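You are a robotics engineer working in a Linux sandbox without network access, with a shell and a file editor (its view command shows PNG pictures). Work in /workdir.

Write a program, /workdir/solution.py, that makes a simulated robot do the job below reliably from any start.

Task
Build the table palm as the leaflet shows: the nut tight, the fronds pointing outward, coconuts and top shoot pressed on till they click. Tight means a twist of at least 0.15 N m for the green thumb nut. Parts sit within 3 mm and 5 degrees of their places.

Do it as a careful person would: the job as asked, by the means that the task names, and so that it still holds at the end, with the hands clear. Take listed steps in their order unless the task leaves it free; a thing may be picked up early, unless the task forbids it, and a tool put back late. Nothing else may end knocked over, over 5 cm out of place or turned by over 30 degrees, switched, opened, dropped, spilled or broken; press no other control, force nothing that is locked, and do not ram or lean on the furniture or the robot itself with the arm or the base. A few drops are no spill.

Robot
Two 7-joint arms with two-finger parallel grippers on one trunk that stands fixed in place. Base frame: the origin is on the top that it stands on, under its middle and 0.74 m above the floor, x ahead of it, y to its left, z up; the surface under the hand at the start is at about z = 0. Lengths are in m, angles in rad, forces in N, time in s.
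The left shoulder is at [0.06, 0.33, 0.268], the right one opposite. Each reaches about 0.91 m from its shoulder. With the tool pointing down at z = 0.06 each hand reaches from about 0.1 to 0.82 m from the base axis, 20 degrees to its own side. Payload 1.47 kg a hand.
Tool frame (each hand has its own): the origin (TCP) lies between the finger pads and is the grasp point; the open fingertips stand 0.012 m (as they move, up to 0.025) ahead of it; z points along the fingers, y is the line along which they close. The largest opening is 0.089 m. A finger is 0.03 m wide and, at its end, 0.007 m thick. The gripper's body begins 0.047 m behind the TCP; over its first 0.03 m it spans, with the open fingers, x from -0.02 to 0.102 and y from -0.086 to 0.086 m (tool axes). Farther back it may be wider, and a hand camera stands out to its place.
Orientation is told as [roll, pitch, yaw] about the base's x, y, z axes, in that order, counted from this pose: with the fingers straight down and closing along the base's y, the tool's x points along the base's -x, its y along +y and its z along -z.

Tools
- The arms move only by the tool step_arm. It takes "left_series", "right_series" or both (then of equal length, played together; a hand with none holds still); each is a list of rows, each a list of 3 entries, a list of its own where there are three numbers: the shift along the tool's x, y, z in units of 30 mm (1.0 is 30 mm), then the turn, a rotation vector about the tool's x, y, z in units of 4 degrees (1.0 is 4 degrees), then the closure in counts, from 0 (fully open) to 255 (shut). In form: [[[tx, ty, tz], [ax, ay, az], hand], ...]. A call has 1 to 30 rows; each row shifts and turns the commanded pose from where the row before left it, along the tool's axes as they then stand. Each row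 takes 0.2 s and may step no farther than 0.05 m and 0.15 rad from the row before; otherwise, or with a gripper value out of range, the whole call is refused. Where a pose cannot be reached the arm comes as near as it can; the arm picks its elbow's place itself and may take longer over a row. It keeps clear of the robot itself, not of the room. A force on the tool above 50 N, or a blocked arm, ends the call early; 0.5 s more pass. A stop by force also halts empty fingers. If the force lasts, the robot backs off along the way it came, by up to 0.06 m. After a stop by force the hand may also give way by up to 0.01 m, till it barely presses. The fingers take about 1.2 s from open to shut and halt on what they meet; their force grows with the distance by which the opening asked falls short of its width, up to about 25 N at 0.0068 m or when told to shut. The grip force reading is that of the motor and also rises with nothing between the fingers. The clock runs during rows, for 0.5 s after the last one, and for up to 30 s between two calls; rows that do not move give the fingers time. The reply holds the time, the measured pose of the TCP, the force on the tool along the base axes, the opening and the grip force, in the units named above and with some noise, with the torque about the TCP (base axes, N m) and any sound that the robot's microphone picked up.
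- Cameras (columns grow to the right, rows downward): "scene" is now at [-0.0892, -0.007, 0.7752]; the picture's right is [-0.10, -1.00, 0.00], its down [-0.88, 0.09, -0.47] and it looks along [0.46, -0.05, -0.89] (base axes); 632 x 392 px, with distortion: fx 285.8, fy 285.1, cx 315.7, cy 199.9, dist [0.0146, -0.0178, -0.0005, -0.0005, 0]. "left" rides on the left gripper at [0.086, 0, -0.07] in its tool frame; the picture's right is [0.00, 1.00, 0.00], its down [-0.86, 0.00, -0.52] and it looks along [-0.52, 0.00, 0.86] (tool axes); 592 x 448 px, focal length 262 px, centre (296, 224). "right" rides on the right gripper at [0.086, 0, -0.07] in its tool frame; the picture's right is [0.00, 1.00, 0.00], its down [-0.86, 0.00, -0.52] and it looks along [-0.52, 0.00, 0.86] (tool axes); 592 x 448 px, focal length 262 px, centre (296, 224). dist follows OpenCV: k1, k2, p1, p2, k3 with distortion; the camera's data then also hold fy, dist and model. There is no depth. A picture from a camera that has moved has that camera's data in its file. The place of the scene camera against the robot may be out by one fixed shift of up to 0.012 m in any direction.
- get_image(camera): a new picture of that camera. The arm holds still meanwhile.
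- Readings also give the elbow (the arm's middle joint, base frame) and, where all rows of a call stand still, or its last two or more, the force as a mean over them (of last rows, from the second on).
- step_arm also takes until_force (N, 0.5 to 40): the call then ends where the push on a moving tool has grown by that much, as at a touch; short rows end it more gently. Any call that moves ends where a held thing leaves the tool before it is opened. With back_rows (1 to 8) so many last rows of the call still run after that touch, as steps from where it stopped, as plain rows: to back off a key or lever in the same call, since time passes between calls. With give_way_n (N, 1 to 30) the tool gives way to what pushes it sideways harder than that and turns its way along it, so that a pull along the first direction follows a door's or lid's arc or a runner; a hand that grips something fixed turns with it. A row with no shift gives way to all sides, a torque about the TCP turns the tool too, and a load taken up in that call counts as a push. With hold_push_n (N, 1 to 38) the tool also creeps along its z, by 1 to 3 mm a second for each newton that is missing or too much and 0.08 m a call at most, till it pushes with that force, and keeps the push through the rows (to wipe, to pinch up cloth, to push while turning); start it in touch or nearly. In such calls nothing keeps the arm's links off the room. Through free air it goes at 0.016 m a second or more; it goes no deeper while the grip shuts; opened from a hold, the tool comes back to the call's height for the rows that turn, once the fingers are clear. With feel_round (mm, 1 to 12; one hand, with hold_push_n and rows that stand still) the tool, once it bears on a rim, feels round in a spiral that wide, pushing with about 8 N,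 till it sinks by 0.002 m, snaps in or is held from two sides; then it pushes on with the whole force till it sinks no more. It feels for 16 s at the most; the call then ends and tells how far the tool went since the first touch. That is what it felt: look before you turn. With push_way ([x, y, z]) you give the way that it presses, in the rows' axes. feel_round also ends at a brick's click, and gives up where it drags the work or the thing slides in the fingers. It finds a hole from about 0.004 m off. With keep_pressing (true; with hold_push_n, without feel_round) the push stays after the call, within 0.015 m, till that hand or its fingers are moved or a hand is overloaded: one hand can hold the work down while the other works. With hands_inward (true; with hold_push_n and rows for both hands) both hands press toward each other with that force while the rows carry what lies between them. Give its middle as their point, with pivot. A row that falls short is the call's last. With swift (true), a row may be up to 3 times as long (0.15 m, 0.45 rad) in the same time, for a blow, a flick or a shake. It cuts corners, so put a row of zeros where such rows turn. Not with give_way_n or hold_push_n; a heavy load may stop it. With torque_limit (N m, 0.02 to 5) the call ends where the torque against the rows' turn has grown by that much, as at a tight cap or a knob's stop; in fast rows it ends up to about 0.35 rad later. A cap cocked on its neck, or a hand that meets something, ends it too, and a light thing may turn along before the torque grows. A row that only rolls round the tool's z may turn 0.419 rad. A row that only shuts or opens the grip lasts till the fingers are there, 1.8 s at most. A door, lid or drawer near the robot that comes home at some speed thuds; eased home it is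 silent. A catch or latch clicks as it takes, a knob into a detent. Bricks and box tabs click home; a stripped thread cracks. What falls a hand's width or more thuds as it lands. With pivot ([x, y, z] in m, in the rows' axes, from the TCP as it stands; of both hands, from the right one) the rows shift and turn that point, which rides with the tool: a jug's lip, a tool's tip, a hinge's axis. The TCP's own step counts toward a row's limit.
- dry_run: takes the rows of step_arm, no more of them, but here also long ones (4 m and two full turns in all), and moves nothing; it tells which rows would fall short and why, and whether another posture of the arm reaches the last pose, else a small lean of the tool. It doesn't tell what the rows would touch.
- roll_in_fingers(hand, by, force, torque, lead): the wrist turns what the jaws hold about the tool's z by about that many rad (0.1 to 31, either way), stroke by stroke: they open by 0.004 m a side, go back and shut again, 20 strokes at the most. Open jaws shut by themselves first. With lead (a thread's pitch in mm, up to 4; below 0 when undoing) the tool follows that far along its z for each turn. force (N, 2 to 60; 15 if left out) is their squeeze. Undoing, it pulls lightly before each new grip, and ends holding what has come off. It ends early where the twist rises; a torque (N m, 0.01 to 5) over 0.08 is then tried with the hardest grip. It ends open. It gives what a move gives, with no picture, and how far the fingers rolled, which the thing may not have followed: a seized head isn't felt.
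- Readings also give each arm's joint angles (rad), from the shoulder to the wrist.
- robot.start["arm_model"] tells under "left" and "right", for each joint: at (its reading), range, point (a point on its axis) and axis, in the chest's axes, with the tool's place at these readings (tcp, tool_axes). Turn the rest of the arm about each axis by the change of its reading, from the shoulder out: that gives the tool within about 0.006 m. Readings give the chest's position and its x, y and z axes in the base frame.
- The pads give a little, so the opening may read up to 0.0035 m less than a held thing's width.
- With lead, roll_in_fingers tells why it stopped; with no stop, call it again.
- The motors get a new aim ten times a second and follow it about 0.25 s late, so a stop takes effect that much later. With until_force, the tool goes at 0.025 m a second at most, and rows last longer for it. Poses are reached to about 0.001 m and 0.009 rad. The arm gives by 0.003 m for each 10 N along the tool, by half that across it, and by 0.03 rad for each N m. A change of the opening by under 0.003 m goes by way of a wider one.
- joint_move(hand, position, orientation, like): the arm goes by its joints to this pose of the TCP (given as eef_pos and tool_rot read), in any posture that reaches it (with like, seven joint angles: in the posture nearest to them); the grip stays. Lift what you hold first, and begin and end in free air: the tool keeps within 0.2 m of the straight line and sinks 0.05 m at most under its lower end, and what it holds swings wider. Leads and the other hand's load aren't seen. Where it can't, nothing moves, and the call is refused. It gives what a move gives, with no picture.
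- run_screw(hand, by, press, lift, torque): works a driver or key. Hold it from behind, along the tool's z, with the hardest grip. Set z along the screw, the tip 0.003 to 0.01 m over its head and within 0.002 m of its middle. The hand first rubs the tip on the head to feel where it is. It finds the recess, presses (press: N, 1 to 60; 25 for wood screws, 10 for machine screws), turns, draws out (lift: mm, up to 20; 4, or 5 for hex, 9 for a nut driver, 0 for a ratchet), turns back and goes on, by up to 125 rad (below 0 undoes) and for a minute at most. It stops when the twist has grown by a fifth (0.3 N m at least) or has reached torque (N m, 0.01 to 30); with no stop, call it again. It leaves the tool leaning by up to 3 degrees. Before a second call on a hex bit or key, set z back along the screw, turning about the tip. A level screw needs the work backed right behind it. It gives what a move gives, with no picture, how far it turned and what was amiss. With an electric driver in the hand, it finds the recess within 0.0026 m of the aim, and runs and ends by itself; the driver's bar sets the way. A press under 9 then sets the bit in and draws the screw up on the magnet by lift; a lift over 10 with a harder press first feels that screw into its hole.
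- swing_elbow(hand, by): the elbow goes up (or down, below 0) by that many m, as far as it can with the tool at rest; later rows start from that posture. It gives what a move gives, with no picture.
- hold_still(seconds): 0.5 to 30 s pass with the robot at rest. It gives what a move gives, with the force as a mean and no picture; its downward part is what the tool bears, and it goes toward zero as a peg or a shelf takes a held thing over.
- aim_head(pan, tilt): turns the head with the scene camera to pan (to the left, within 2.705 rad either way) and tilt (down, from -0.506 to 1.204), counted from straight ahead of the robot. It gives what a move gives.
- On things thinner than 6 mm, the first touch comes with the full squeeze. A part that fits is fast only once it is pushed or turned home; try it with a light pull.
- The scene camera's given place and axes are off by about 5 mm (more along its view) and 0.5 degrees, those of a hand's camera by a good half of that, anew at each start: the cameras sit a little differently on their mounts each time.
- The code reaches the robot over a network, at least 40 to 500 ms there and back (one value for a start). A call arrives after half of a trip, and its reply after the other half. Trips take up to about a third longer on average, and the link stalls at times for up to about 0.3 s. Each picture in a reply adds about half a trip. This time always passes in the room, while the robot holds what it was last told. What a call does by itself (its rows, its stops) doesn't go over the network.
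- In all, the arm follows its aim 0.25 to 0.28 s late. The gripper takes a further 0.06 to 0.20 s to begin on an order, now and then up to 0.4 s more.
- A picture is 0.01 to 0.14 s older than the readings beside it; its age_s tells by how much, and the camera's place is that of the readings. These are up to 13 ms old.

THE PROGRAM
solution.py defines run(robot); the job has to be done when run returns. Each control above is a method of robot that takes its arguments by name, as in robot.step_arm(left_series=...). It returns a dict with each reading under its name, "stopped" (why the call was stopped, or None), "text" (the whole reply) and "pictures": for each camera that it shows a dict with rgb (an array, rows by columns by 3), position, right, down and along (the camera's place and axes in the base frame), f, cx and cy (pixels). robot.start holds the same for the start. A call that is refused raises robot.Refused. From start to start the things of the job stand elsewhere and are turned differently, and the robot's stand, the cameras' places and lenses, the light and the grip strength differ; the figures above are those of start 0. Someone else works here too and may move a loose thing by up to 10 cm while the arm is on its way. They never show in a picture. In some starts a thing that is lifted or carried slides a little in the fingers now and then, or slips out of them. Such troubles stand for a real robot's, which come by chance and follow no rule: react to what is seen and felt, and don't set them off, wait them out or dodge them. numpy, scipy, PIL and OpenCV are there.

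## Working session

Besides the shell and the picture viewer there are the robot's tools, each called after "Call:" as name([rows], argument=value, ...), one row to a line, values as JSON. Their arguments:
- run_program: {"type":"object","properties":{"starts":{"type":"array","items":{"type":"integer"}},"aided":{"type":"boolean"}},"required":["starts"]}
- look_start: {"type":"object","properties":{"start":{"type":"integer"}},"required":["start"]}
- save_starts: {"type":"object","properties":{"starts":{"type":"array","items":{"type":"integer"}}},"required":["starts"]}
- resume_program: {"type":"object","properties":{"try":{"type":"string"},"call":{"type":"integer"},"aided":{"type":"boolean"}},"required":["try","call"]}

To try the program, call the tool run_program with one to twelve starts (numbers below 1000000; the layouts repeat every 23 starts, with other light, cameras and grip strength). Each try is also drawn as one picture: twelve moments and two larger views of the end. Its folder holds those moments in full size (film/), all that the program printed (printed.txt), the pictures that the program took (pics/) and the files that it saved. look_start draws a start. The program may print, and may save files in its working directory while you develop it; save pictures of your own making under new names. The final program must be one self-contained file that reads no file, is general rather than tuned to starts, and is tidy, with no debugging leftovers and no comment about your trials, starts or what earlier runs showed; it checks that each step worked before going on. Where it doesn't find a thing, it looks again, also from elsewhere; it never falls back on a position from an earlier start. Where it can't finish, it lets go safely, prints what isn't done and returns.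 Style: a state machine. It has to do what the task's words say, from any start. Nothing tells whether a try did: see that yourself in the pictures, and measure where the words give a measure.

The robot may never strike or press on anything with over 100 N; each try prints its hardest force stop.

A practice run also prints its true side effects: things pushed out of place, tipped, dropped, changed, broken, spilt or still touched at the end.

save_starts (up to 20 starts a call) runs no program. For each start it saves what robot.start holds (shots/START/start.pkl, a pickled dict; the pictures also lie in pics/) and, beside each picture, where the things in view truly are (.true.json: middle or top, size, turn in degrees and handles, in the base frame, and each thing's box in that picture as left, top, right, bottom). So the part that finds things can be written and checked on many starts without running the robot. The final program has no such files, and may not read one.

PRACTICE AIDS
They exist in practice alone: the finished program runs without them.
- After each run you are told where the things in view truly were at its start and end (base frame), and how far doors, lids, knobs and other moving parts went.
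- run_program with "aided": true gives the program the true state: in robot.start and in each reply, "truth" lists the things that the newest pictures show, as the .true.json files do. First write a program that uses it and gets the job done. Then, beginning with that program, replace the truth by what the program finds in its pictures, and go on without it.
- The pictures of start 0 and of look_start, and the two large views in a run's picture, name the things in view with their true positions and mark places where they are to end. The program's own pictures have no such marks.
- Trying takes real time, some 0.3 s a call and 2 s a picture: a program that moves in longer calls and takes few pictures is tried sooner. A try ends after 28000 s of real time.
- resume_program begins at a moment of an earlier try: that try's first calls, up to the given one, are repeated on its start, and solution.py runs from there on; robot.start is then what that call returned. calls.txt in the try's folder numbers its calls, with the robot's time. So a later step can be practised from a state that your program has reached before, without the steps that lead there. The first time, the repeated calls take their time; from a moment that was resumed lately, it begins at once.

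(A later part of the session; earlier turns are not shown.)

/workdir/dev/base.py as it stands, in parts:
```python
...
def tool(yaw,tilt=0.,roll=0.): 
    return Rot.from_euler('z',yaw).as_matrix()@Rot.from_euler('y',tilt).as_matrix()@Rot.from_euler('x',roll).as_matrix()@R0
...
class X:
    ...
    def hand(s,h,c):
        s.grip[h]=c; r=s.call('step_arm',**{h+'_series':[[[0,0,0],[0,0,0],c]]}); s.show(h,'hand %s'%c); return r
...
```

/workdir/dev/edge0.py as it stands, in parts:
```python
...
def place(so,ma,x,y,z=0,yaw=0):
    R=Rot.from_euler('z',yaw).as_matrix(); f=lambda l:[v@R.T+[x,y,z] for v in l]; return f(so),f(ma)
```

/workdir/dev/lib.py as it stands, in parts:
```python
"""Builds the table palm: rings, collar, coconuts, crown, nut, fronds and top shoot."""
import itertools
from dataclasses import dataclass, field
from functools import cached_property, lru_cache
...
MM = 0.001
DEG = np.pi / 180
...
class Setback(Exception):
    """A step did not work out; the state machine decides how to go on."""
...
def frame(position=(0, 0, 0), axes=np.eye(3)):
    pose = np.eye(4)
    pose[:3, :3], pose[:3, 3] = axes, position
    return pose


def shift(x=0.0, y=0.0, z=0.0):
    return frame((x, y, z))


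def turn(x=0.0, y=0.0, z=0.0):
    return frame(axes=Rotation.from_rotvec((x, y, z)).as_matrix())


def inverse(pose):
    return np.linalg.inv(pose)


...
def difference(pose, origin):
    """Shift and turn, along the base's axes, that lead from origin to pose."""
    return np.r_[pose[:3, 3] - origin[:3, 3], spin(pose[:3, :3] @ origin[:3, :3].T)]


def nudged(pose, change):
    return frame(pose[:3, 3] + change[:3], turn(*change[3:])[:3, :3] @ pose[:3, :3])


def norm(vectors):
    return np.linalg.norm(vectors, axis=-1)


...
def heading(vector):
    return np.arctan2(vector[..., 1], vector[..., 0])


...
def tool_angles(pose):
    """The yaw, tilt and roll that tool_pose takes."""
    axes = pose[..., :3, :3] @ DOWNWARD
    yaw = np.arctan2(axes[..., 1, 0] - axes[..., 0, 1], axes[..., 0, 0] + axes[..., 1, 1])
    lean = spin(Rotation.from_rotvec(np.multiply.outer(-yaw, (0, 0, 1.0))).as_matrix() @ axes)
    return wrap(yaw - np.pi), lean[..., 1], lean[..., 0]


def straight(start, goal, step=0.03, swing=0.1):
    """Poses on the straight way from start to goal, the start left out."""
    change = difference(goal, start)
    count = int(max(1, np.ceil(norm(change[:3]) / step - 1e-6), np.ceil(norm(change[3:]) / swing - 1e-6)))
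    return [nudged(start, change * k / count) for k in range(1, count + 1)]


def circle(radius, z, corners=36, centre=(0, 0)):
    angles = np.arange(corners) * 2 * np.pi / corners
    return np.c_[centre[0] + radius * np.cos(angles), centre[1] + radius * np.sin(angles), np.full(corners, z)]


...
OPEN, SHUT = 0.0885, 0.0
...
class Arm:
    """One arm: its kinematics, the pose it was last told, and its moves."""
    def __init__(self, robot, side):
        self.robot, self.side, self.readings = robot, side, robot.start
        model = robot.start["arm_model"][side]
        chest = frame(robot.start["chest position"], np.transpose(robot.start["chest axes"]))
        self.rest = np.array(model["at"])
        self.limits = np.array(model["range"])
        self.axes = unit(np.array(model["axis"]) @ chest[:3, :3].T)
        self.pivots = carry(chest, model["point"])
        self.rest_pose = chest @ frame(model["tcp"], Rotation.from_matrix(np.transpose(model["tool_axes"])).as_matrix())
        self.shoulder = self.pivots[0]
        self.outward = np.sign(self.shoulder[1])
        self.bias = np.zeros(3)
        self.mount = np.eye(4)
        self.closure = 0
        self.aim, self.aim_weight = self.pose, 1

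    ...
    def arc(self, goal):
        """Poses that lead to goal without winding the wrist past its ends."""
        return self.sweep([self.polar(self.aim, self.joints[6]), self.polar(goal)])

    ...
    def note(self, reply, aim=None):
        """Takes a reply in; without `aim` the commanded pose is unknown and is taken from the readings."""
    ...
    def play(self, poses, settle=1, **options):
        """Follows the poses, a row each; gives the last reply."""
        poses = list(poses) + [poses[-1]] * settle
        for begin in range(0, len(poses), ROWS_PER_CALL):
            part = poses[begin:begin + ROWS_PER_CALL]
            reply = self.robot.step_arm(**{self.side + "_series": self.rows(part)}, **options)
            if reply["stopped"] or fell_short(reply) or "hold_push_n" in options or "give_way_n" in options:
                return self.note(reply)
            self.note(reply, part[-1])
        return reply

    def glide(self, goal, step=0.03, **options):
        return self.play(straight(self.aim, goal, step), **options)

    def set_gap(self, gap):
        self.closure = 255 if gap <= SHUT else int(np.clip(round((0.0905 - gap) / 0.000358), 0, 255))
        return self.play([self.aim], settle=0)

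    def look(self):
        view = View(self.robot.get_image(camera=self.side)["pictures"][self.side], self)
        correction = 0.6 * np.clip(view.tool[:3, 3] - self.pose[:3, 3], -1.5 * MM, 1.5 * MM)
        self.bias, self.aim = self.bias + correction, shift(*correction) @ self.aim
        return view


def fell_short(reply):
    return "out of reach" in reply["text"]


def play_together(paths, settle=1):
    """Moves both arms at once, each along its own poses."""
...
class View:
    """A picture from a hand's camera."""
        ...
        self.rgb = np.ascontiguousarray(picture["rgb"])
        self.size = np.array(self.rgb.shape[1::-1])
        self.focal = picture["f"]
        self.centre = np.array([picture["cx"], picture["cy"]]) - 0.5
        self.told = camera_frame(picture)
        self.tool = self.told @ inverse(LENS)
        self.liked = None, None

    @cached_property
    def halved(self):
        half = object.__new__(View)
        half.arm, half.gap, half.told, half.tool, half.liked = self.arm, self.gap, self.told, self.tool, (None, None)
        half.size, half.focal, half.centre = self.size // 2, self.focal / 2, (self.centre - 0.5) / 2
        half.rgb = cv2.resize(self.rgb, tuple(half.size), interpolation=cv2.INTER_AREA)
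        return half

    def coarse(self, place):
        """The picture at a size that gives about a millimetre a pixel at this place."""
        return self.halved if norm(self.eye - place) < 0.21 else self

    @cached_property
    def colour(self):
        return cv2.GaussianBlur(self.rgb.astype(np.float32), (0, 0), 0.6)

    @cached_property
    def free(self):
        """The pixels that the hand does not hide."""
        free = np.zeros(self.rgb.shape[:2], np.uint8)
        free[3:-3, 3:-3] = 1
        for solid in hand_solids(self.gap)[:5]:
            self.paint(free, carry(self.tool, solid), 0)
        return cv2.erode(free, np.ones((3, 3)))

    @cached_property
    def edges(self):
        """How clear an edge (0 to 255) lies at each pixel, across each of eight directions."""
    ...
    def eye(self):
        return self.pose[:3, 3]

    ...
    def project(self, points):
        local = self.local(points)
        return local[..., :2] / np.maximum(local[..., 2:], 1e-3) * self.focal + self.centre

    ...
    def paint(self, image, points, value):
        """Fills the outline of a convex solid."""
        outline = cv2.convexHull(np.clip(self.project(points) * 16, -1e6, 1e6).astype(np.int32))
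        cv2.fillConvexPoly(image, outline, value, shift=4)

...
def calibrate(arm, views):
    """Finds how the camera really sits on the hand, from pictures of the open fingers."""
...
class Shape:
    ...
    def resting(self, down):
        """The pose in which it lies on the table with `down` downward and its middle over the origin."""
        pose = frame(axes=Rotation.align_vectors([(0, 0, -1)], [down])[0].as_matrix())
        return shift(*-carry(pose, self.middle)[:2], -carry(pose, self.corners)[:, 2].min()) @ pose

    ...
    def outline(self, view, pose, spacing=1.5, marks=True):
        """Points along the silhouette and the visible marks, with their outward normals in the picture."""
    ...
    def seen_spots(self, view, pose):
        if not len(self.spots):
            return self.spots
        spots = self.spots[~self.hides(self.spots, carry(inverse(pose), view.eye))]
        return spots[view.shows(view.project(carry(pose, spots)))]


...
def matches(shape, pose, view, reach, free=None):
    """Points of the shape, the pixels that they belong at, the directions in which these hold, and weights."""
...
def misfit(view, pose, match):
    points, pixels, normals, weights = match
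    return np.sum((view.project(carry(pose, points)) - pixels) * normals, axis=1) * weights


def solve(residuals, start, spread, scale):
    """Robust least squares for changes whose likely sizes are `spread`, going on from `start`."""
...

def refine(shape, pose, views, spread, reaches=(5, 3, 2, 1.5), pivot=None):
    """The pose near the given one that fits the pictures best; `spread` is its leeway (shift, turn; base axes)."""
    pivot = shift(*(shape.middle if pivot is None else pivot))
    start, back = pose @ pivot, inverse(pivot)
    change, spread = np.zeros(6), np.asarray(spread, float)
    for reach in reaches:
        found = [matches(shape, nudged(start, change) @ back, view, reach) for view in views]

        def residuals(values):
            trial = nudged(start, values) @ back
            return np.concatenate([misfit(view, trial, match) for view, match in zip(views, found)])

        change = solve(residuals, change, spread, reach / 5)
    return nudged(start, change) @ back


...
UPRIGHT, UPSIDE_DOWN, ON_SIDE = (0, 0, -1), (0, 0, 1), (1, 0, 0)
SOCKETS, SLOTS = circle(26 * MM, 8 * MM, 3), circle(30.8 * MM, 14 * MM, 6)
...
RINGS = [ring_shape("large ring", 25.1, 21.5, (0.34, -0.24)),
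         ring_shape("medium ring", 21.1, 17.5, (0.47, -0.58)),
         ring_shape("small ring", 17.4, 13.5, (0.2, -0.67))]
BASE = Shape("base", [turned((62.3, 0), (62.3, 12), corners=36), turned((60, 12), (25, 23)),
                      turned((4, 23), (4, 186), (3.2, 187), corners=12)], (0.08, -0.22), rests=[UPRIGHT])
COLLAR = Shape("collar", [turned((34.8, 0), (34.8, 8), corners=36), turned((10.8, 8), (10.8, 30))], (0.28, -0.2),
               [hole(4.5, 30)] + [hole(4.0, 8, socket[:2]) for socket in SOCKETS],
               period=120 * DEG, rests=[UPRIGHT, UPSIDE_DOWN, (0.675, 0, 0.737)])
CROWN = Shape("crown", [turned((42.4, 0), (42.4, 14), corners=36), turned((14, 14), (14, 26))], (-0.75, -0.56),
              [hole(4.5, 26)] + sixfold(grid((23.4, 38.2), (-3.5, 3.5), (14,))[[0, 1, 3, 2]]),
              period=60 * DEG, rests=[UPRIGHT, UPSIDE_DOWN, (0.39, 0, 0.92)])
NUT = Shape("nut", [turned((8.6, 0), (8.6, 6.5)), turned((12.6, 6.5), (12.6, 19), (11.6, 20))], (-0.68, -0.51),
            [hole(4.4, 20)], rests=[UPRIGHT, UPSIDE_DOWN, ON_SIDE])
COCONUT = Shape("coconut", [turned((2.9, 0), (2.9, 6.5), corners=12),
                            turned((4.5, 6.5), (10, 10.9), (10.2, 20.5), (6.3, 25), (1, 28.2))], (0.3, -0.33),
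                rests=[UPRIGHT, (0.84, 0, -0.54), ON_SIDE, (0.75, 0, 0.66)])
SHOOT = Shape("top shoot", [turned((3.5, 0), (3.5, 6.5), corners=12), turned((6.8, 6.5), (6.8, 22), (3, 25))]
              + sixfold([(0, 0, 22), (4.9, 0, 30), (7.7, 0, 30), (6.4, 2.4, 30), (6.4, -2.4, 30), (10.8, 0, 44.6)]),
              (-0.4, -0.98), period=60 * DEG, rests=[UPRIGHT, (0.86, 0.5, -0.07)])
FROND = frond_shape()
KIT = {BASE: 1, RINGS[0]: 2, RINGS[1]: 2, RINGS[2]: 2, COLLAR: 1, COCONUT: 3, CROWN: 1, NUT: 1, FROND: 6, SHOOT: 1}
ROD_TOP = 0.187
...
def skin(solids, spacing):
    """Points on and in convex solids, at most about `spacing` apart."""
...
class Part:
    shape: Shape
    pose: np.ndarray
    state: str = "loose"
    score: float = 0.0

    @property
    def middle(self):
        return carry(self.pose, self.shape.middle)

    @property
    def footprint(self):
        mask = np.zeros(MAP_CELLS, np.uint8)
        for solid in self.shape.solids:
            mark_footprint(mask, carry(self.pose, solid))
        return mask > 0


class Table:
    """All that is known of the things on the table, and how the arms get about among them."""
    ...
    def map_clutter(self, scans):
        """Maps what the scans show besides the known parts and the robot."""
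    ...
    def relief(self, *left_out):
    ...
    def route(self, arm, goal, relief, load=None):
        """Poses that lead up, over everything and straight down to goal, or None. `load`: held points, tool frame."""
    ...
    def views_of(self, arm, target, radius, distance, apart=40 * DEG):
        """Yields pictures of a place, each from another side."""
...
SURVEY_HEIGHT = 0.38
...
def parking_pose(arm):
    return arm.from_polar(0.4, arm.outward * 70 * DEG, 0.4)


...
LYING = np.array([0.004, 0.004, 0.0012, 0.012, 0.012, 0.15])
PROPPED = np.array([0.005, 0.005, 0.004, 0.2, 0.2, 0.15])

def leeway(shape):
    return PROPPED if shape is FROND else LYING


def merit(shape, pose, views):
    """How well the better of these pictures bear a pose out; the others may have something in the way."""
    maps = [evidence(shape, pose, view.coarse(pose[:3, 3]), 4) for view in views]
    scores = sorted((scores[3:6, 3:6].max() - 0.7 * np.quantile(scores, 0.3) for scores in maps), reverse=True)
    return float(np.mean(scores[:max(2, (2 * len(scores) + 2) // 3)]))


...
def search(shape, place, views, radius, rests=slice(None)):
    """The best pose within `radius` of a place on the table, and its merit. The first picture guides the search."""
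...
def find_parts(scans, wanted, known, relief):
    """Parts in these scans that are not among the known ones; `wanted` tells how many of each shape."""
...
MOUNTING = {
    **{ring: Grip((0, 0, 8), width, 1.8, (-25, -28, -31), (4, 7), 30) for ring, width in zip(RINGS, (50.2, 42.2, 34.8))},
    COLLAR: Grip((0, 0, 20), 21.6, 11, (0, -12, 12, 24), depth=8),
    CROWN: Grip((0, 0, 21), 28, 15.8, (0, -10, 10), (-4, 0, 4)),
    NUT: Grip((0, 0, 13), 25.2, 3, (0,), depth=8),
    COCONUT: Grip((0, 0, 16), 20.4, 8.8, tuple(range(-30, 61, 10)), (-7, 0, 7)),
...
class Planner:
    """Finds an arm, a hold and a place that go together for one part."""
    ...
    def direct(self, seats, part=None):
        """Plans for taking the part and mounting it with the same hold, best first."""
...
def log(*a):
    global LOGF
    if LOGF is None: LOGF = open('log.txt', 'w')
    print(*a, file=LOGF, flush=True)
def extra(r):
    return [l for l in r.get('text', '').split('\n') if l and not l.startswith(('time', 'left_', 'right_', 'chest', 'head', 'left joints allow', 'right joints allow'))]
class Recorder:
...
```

```bash
cd /workdir/dev; python3 - <<'E'
s=open('src/e_fit.py').read()
a=s.index('def refine')
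s=s[:a]+'''def refine(shape, pose, views, spread, reaches=(5, 3, 2, 1.5), pivot=None, axes=np.eye(3)):
    """The pose near the given one that fits the pictures best; `spread` is its leeway (shift, turn) along `axes`."""
    pivot = shift(*(shape.middle if pivot is None else pivot))
    start, back = pose @ pivot, inverse(pivot)
    change, spread = np.zeros(6), np.asarray(spread, float)

    def changed(values):
        return nudged(start, np.r_[axes @ values[:3], axes @ values[3:]]) @ back

    for reach in reaches:
        found = [matches(shape, changed(change), view, reach) for view in views]

        def residuals(values):
            trial = changed(values)
            return np.concatenate([misfit(view, trial, match) for view, match in zip(views, found)])

        change = solve(residuals, change, spread, reach / 5)
    return changed(change)
'''
open('src/e_fit.py','w').write(s)
s=open('src/c_view.py').read()
a=s.index('    @cached_property\n    def halved'); b=s.index('    def coarse')
s=s[:a]+'''    @cached_property
    def halved(self):
        half = object.__new__(View)
        half.arm, half.gap, half.told, half.tool, half.liked = self.arm, self.gap, self.told, self.tool, (None, None)
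        half.size, half.focal, half.centre = self.size // 2, self.focal / 2, (self.centre - 0.5) / 2
        half.rgb = cv2.resize(self.rgb, tuple(half.size), interpolation=cv2.INTER_AREA)
        half.free = cv2.erode(self.free, np.ones((2, 2)))[1::2, 1::2]
        return half

    def without(self, parts):
        """The same picture, with these parts left out like the hand."""
        other, covered = copy.copy(self), np.zeros_like(self.free)
        for part in parts:
            for solid in part.shape.solids:
                self.paint(covered, carry(part.pose, solid), 1)
        other.__dict__.pop("halved", None)
        other.free = self.free * (1 - cv2.dilate(covered, np.ones((7, 7))))
        return other

'''+s[b:]
open('src/c_view.py','w').write(s)
s=open('src/a_geometry.py').read()
s=s.replace("import itertools\n","import copy\nimport itertools\n")
open('src/a_geometry.py','w').write(s)
s=open('src/b_arm.py').read()
s=s.replace('''            self.note(reply, part[-1])
        return reply
''','''            self.note(reply, part[-1])
        if settle > 1 and norm(self.force) < 2.5:
            self.aim_weight = min(self.aim_weight + 1, 8)
            self.aim = nudged(self.aim, difference(self.pose, self.aim) / self.aim_weight)
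        return reply
''')
open('src/b_arm.py','w').write(s)
s=open('src/h_table.py').read()
s=s.replace('''    score: float = 0.0

''','''    score: float = 0.0
    views: list = field(default_factory=list)

''')
open('src/h_table.py','w').write(s)
E
cat >> src/i_find.py <<'E'


def settled(shape, pose, views):
    """The pose as the full pictures give it. A part that lies as it would on the bare table is laid exactly so."""
    pose = refine(shape, pose, views, np.maximum(leeway(shape), [0, 0, 0.003, 0.05, 0.05, 0]), (3, 2, 1.5))
    if (shape is not FROND and abs(pose[2, 2]) > np.cos(6 * DEG)
            and abs(carry(pose, shape.corners)[:, 2].min()) < 3.5 * MM):
        lie = shape.resting(UPRIGHT if pose[2, 2] > 0 else UPSIDE_DOWN)
        pose = shift(*carry(pose, shape.middle)[:2]) @ turn(z=heading(pose[:, 0]) - heading(lie[:, 0])) @ lie
        pose = refine(shape, pose, views, ON_TABLE, (2, 1.5))
    return pose
E
sed -i 's/^PROPPED = /ON_TABLE = np.array([0.003, 0.003, 1e-6, 1e-6, 1e-6, 0.1])\nPROPPED = /' src/i_find.py
cat > src/m_job.py <<'E'

# ---------------------------------------------------------------- the job

ORDER = [RINGS[0]] * 2 + [RINGS[1]] * 2 + [RINGS[2]] * 2 + [COLLAR] + [COCONUT] * 3 + [CROWN, NUT] + [FROND] * 6 + [SHOOT]
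BASE_TOP, PEG, TAB = 23 * MM, 6.5 * MM, 12.2 * MM
STACKED = {**dict.fromkeys(RINGS, 16 * MM), COLLAR: 30 * MM, CROWN: 26 * MM, NUT: 20 * MM}
HOVER = 35 * MM


class Job:
    """The state machine: each state is a method that gives the next one."""

    def __init__(self, robot):
        self.robot = robot
        self.arms = [Arm(robot, side) for side in ("left", "right")]
        self.table = Table(self.arms)
        self.scans, self.built = [], []
        self.base = self.part = self.plan = self.busy = None

    def run(self):
        state = self.survey
        state = dev_restore(self) or state  #D
        while state:
            dev_state(self, state)  #D
            state = state()

    # ---- helpers

    def use(self, arm):
        """Makes this arm the working one and parks the other."""
        if self.busy not in (None, arm):
            self.travel(self.busy, parking_pose(self.busy))
        self.busy = arm

    def travel(self, arm, goal, *left_out):
        held = [part for part in self.table.parts if part.state == "held"]
        load = carry(inverse(self.plan.hold.pose), skin(held[0].shape.solids, 0.01)) if held else None
        path = self.table.route(arm, goal, self.table.relief(*left_out), load)
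        if path is None:
            raise Setback("no way there")
        reply = arm.play(path, settle=2)
        if reply["stopped"] or fell_short(reply):
            raise Setback("stopped on the way")

    def pictures(self, arm, target, radius, distance, count, apart=60 * DEG):
        self.use(arm)
        return list(itertools.islice(self.table.views_of(arm, target, radius, distance, apart), count))

    def nearest_arm(self, place):
        return min(self.arms, key=lambda arm: abs(norm(place[:2] - arm.shoulder[:2]) - 0.42) - 0.1 * (arm is self.busy))

    def newest(self, shape):
        return [part for part in self.built if part.shape is shape][-1]

    def seats(self, shape):
        """The poses in which a part of this shape can be built in next."""
        spins = np.array([turn(z=angle * DEG) for angle in range(0, 360, 15)])
        height = BASE_TOP + sum(STACKED.get(part.shape, 0) for part in self.built)
        if shape is COCONUT:
            seats = np.concatenate([self.newest(COLLAR).pose @ shift(*socket) @ shift(z=-PEG) @ spins for socket in SOCKETS])
        elif shape is FROND:
            seats = np.array([self.newest(CROWN).pose @ shift(*slot) @ turn(z=heading(slot)) @ shift(z=-TAB) for slot in SLOTS])
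        else:
            seats = shift(*self.base.pose[:2, 3], height - PEG * (shape is SHOOT)) @ spins
        taken = [part.pose[:3, 3] for part in self.built if part.shape is shape and shape in (COCONUT, FROND)]
        return np.array([seat for seat in seats if all(norm(seat[:3, 3] - place) > 0.01 for place in taken)])

    # ---- states

    def survey(self):
        before = {arm: View(self.robot.start["pictures"][arm.side], arm) for arm in self.arms}
        play_together({arm: straight(arm.aim, frame([*arm.aim[:2, 3], SURVEY_HEIGHT], arm.aim[:3, :3]))
                       for arm in self.arms}, 2)
        for arm in self.arms:
            calibrate(arm, [before[arm], arm.look()])
        self.scans = survey(self.arms)
        play_together({arm: arm.arc(parking_pose(arm)) for arm in self.arms})
        self.table.map_clutter(self.scans)
        self.table.parts = find_parts(self.scans, KIT, [], self.table.relief())
        self.table.map_clutter(self.scans)
        log("found", [(p.shape.name, round(p.score, 2), (p.middle * 1000).round()) for p in self.table.parts])  #D
        return self.locate_base

    def locate_base(self):
        base = self.base = next(part for part in self.table.parts if part.shape is BASE)
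        base.state = "built"
        top = carry(base.pose, (0, 0, ROD_TOP - 0.04))
        views = self.pictures(self.nearest_arm(top), top, 0.02, 0.14, 4, 100 * DEG)
        base.pose = refine(BASE, shift(*base.pose[:2, 3]), views, ON_TABLE, (8, 5, 3, 2, 1.5))
        dev_show("base", views, base)  #D
        return self.choose

    def choose(self):
        if len(self.built) == min(len(ORDER), DEV_LIMIT):
            return None
        shape = ORDER[len(self.built)]
        loose = [part for part in self.table.parts if part.shape is shape and part.state == "loose"]
        plans = [plan for part in loose for plan in Planner(self.table, part).direct(self.seats(shape))]
        self.plan = min(plans, key=lambda plan: plan.cost)
        self.part = self.plan.part
        return self.locate

    def locate(self):
        part = self.part
        part.views = self.pictures(self.plan.arm, part.middle, part.shape.radius, 0.11 + 0.6 * part.shape.radius, 2)
        score, pose = search(part.shape, part.middle, part.views, 0.015)
        part.pose = settled(part.shape, pose, part.views)
        dev_show("locate %.2f" % score, part.views, part)  #D
        self.plan = Planner(self.table, part).direct(self.seats(part.shape))[0]
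        return self.take

    def take(self):
        part, arm, hold = self.part, self.plan.arm, self.plan.hold
        log("take", arm.side, hold.family, hold.opening, np.array(tool_angles(part.pose @ hold.pose)) / DEG)  #D
        self.use(arm)
        arm.set_gap(hold.opening)
        self.travel(arm, shift(z=HOVER) @ part.pose @ hold.pose)
        view = arm.look()
        before = part.pose  #D
        part.pose = settled(part.shape, part.pose, part.views + [view, view])
        log("hover", merit(part.shape, part.pose, [view]), difference(part.pose, before) * 1000)  #D
        dev_show("hover", [view], part)  #D
        goal = part.pose @ hold.pose
        arm.glide(shift(z=HOVER - 0.01) @ goal, settle=0)
        reply = arm.glide(goal, 0.005, until_force=5, settle=2)
        log("at grasp", difference(arm.pose, goal) * 1000)  #D
        arm.set_gap(SHUT)
        arm.play([arm.aim])
        actual = inverse(arm.pose) @ part.pose
        log("gap", arm.gap, hold.width, difference(actual, inverse(hold.pose)) * 1000)  #D
        hold.pose = inverse(shift(*(actual[:3, 3] - inverse(hold.pose)[:3, 3]) * (1, 0, 1)) @ inverse(hold.pose))
        part.state = "held"
        arm.glide(shift(z=0.04) @ arm.aim, 0.01, settle=2)
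        self.feel_hold(arm.look())
        return self.carry

    def feel_hold(self, view):
        part, hold = self.part, self.plan.hold
        expected = view.tool @ inverse(hold.pose)
        pose = refine(part.shape, expected, [view], (0.002, 0.0005, 0.002, 0.02, 0.08, 0.02), axes=view.tool[:3, :3],
                      pivot=np.multiply(MOUNTING[part.shape].centre, MM))
        centre = shift(*np.multiply(MOUNTING[part.shape].centre, MM))
        log("in hand", merit(part.shape, pose, [view]), difference(inverse(view.tool) @ pose @ centre, inverse(hold.pose) @ centre) * 1000)  #D
        part.pose = pose
        dev_show("in hand", [view], part)  #D
        hold.pose = inverse(pose) @ view.tool

    def carry(self):
        part, arm, hold, seat = self.part, self.plan.arm, self.plan.hold, self.plan.seat
        entry = {COCONUT: PEG, SHOOT: PEG, FROND: TAB}.get(part.shape, ROD_TOP - seat[2, 3])
        self.travel(arm, shift(z=entry + 0.008) @ seat @ hold.pose)
        view = arm.look()
        self.feel_hold(view)
        target = self.newest({COCONUT: COLLAR, FROND: CROWN, SHOOT: NUT}[part.shape]) if part.shape in (COCONUT, FROND, SHOOT) else self.base
        seen = refine(target.shape, target.pose, [view.without([part])], ON_TABLE)
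        log("target seen", difference(seen, target.pose) * 1000)  #D
        dev_show("target", [view], Part(target.shape, seen))  #D
        arm.glide(shift(z=entry + 0.004) @ seat @ hold.pose, settle=2)
        self.entry = entry
        return self.insert

    def offset(self):
        return difference(self.plan.arm.pose @ inverse(self.plan.hold.pose), self.plan.seat)

    def insert(self):
        part, arm, hold, seat, entry = self.part, self.plan.arm, self.plan.hold, self.plan.seat, self.entry
        log("over seat", self.offset() * 1000)  #D
        at = lambda height: shift(z=height) @ seat @ hold.pose
        down = (at(0)[:3, :3].T @ (0, 0, -1)).tolist()
        reply = arm.glide(at(max(entry - 0.012, -0.003)), 0.0015, until_force=4)
        log("entered", self.offset() * 1000)  #D
        if reply["stopped"] and self.offset()[2] > entry - 0.005:
            arm.play([arm.aim] * 3, settle=0, hold_push_n=10 if part.shape in STACKED or part.shape is FROND else 20, feel_round=4, push_way=down)
            log("felt", self.offset() * 1000)  #D
        if part.shape is NUT:
            for _ in range(3):
                arm.note(self.robot.roll_in_fingers(hand=arm.side, by=31, lead=1.25, torque=0.3))
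                log("rolled", self.offset() * 1000)  #D
                if "twist" in arm.readings["text"]:
                    break
        elif part.shape in STACKED:
            arm.glide(shift(z=0.006 - self.offset()[2]) @ arm.aim, 0.005, until_force=12, settle=0)
            arm.glide(shift(z=-0.004 - self.offset()[2]) @ arm.aim, 0.001, until_force=4)
        else:
            arm.play([arm.aim] * 8, settle=0, hold_push_n=8 if part.shape is FROND else 20, push_way=down)
        log("seated", self.offset() * 1000)  #D
        return self.release

    def release(self):
        part, arm, hold, seat = self.part, self.plan.arm, self.plan.hold, self.plan.seat
        arm.set_gap(hold.width + 7 * MM)
        arm.glide(shift(z=0.012) @ arm.aim, 0.004, settle=0)
        arm.glide(shift(z=0.025) @ arm.aim, 0.01, settle=0)
        part.state, part.pose = "built", seat
        self.built.append(part)
        return self.check

    def check(self):
        part = self.part
        views = self.pictures(self.plan.arm, part.middle, part.shape.radius, 0.11 + 0.6 * part.shape.radius, 2)
        pose = refine(part.shape, part.pose, views, (0.002, 0.002, 0.003, 0.03, 0.03, 0.1), (8, 5, 3, 2, 1.5))
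        log("check", merit(part.shape, pose, views), difference(pose, part.pose) * 1000)  #D
        if part.shape in (COLLAR, CROWN):
            part.pose = shift(*pose[:2, 3], part.pose[2, 3]) @ turn(z=heading(pose[:, 0]))
        dev_show("check", views, Part(part.shape, pose))  #D
        return self.choose


def run(robot):
    robot = Recorder(robot)  #D
    try:  #D
        Job(robot).run()  #D
    except Exception:  #D
        log(traceback.format_exc()); print(traceback.format_exc()[-400:])  #D
    return dev_end()  #D
    Job(robot).run()
E
cat >> rec.py <<'E'

import copyreg
DEV_LIMIT = 99
DEV_IMS = []
def _shape(name): return [k for k in KIT if k.name == name][0]
copyreg.pickle(Shape, lambda s: (_shape, (s.name,)))
def _view(d):
    v = object.__new__(View); v.__dict__.update(d); v.rgb = cv2.imdecode(v.rgb, 1); v.liked = (None, None); return v
def _pack(v):
    if 'png' not in v.__dict__: v.png = cv2.imencode('.png', v.rgb)[1]
    return _view, ({**{k: v.__dict__[k] for k in ('arm', 'gap', 'size', 'focal', 'centre', 'told', 'tool')}, 'rgb': v.png},)
copyreg.pickle(View, _pack)
class _P(pickle.Pickler):
    def persistent_id(s, o):
        if isinstance(o, Recorder): return 'robot'
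        if isinstance(o, Arm): return o.side
        if isinstance(o, Scan): return id(o)
def dev_state(job, state):
    log('== %s %s  call %d cpu %.0f' % (state.__name__, job.part.shape.name if job.part else '', job.robot.n, time.process_time()))
    if state.__name__ in DEV_CK:
        for sc in job.scans:
            if not os.path.exists('scan%d.pkl' % id(sc)):
                with open('scan%d.pkl' % id(sc), 'wb') as f: _P(f).dump({k: v for k, v in sc.__dict__.items()})
        with open('ck%d.pkl' % job.robot.n, 'wb') as f:
            _P(f).dump((state.__name__, job.__dict__, [{k: v for k, v in a.__dict__.items() if k != 'readings'} for a in job.arms]))
DEV_CK = ('choose', 'insert', 'rearrange')
def dev_load(job, path):
    memo = {}
    class U(pickle.Unpickler):
        def persistent_load(s, k):
            if k == 'robot': return job.robot
            if k in ('left', 'right'): return job.arms[k == 'right']
            if k not in memo:
                memo[k] = object.__new__(Scan); memo[k].__dict__.update(U(open(os.path.dirname(path) + '/scan%d.pkl' % k, 'rb')).load())
            return memo[k]
        def find_class(s, m, n): return globals()[n] if n in globals() and not m.startswith(('numpy', 'builtins', 'collections')) else super().find_class(m, n)
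    name, d, arms = U(open(path, 'rb')).load()
    for a, x in zip(job.arms, arms): a.__dict__.update(x)
    job.__dict__.update(d); return getattr(job, name)
def dev_restore(job):
    if job.robot.start['time'] > 1:
        path = open('/workdir/dev/resume.txt').read().split()[0]; job.robot.n = int(path.split('ck')[-1][:-4])
        return dev_load(job, path)
def dev_crop(view, part, txt, size=240):
    p = part.shape.outline(view, part.pose, 2.5)[0]; u = view.project(carry(part.pose, np.vstack([p, part.shape.seen_spots(view, part.pose)])))
    w = np.clip(view.project(carry(part.pose, part.shape.corners)), 0, view.size); ctr = (w.min(0) + w.max(0)) / 2; r = np.ptp(w, axis=0).max() * .6 + 8; k = size / 2 / r
    M = np.array([[k, 0, size / 2 - k * ctr[0]], [0, k, size / 2 - k * ctr[1]]]); im = cv2.warpAffine((255 * (view.rgb[..., ::-1] / 255.) ** .7).astype(np.uint8), M, (size, size), flags=cv2.INTER_CUBIC)
    for q in np.clip(u @ M[:, :2].T + M[:, 2], -1e4, 1e4): cv2.circle(im, (int(q[0] * 16), int(q[1] * 16)), 8, (0, 0, 255), -1, cv2.LINE_AA, 4)
    cv2.putText(im, txt, (3, 12), 0, .42, (0, 255, 255), 1); return im
def dev_show(txt, views, part):
    os.makedirs('show', exist_ok=True)
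    for i, v in enumerate(views):
        n = v.arm.robot.n; cv2.imwrite('show/%04d_%03d.png' % (n, len(DEV_IMS)), dev_crop(v, part, '%d %s' % (n, txt))); DEV_IMS.append(0)
def dev_end(): pass
E
cat > show.py <<'E'
import sys,glob,cv2,numpy as np
d=glob.glob('/workdir/runs/%s*'%sys.argv[1])[0]; a,b=(int(x) for x in sys.argv[2:4]); cols=int(sys.argv[4]) if len(sys.argv)>4 else 8
ims=[cv2.imread(f) for f in sorted(glob.glob(d+'/show/*.png')) if a<=int(f.split('/')[-1][:4])<=b]; print(len(ims)); ims=ims[:cols*6]
while len(ims)%cols: ims.append(ims[0]*0)
cv2.imwrite('/workdir/v/a.png',np.vstack([np.hstack(ims[i:i+cols]) for i in range(0,len(ims),cols)]))
E
cat > mk.sh <<'E'
#!/bin/bash
# mk.sh: lib.py only; mk.sh dev [extra.py]: solution.py with the development aids; mk.sh final: the clean solution.py
cd /workdir/dev
cat src/*.py rec.py > lib.py
if [ "$1" = dev ]; then cat lib.py ${@:2} > ../solution.py; python3 -m py_compile ../solution.py; fi
if [ "$1" = final ]; then cat src/*.py | grep -v '#D$' > ../solution.py; python3 -m py_compile ../solution.py; fi
E
./mk.sh dev
```

```text
(no output)
```

Call:
run_program(starts=[50])

```text
start 50: the program ran to its end; ended at 123 s after 72 calls; force stops 0; side effects: none; picture: runs/012_start50/film.png
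truly, at the start (base frame, m): large trunk ring middle [0.365, 0.214, 0.008], turned -48.0 degrees; large trunk ring middle [0.33, 0.098, 0.008], turned -134.0 degrees; medium trunk ring middle [0.201, 0.296, 0.008], turned 54.0 degrees; medium trunk ring middle [0.192, 0.211, 0.008], turned -46.0 degrees; small trunk ring middle [0.307, 0.319, 0.008], turned 37.0 degrees; small trunk ring middle [0.407, 0.136, 0.008], turned 40.0 degrees; coconut collar middle [0.239, 0.049, 0.015], turned 137.0 degrees; palm crown middle [0.066, 0.107, 0.013], turned -45.0 degrees; palm frond middle [0.416, 0.388, 0.016], turned 93.0 degrees; palm frond middle [0.411, 0.572, 0.016], turned 71.0 degrees; palm frond middle [0.641, 0.458, 0.024], turned -157.0 degrees; palm frond middle [0.676, 0.585, 0.016], turned -72.0 degrees; palm frond middle [0.746, 0.379, 0.029], turned 46.0 degrees; palm frond middle [0.799, 0.461, 0.016], turned 142.0 degrees; small coconut middle [0.466, -0.114, 0.014], turned -7.0 degrees; small coconut middle [0.551, 0.171, 0.014], turned -159.0 degrees
truly, at the end (base frame, m): large trunk ring middle [0.365, 0.214, 0.008], turned -48.0 degrees; large trunk ring middle [0.33, 0.098, 0.008], turned -134.0 degrees; medium trunk ring middle [0.201, 0.296, 0.008], turned 54.0 degrees; medium trunk ring middle [0.192, 0.211, 0.008], turned -46.0 degrees; small trunk ring middle [0.307, 0.319, 0.008], turned 37.0 degrees; small trunk ring middle [0.407, 0.136, 0.008], turned 40.0 degrees; coconut collar middle [0.239, 0.049, 0.015], turned 137.0 degrees; palm crown middle [0.066, 0.107, 0.013], turned -45.0 degrees; palm frond middle [0.416, 0.388, 0.016], turned 93.0 degrees; palm frond middle [0.411, 0.572, 0.016], turned 71.0 degrees; palm frond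 middle [0.641, 0.458, 0.024], turned -157.0 degrees; palm frond middle [0.676, 0.585, 0.016], turned -72.0 degrees; palm frond middle [0.746, 0.379, 0.029], turned 46.0 degrees; palm frond middle [0.799, 0.461, 0.016], turned 142.0 degrees; small coconut middle [0.466, -0.114, 0.014], turned -7.0 degrees; small coconut middle [0.551, 0.171, 0.014], turned -159.0 degrees
(self, state)  #D
    ~~~~~~~~~^^^^^^^^^^^^^
  File "solution.py", line 1707, in dev_state
    with open('scan%d.pkl' % id(sc), 'wb') as f: _P(f).dump({k: v for k, v in sc.__dict__.items()})
                                                 ~~~~~~~~~~^^^^^^^^^^^^^^^^^^^^^^^^^^^^^^^^^^^^^^^^
_pickle.PicklingError: Can't pickle <function _view at 0x7f4b1f30e2a0>: import of module '<run_path>' failed
```

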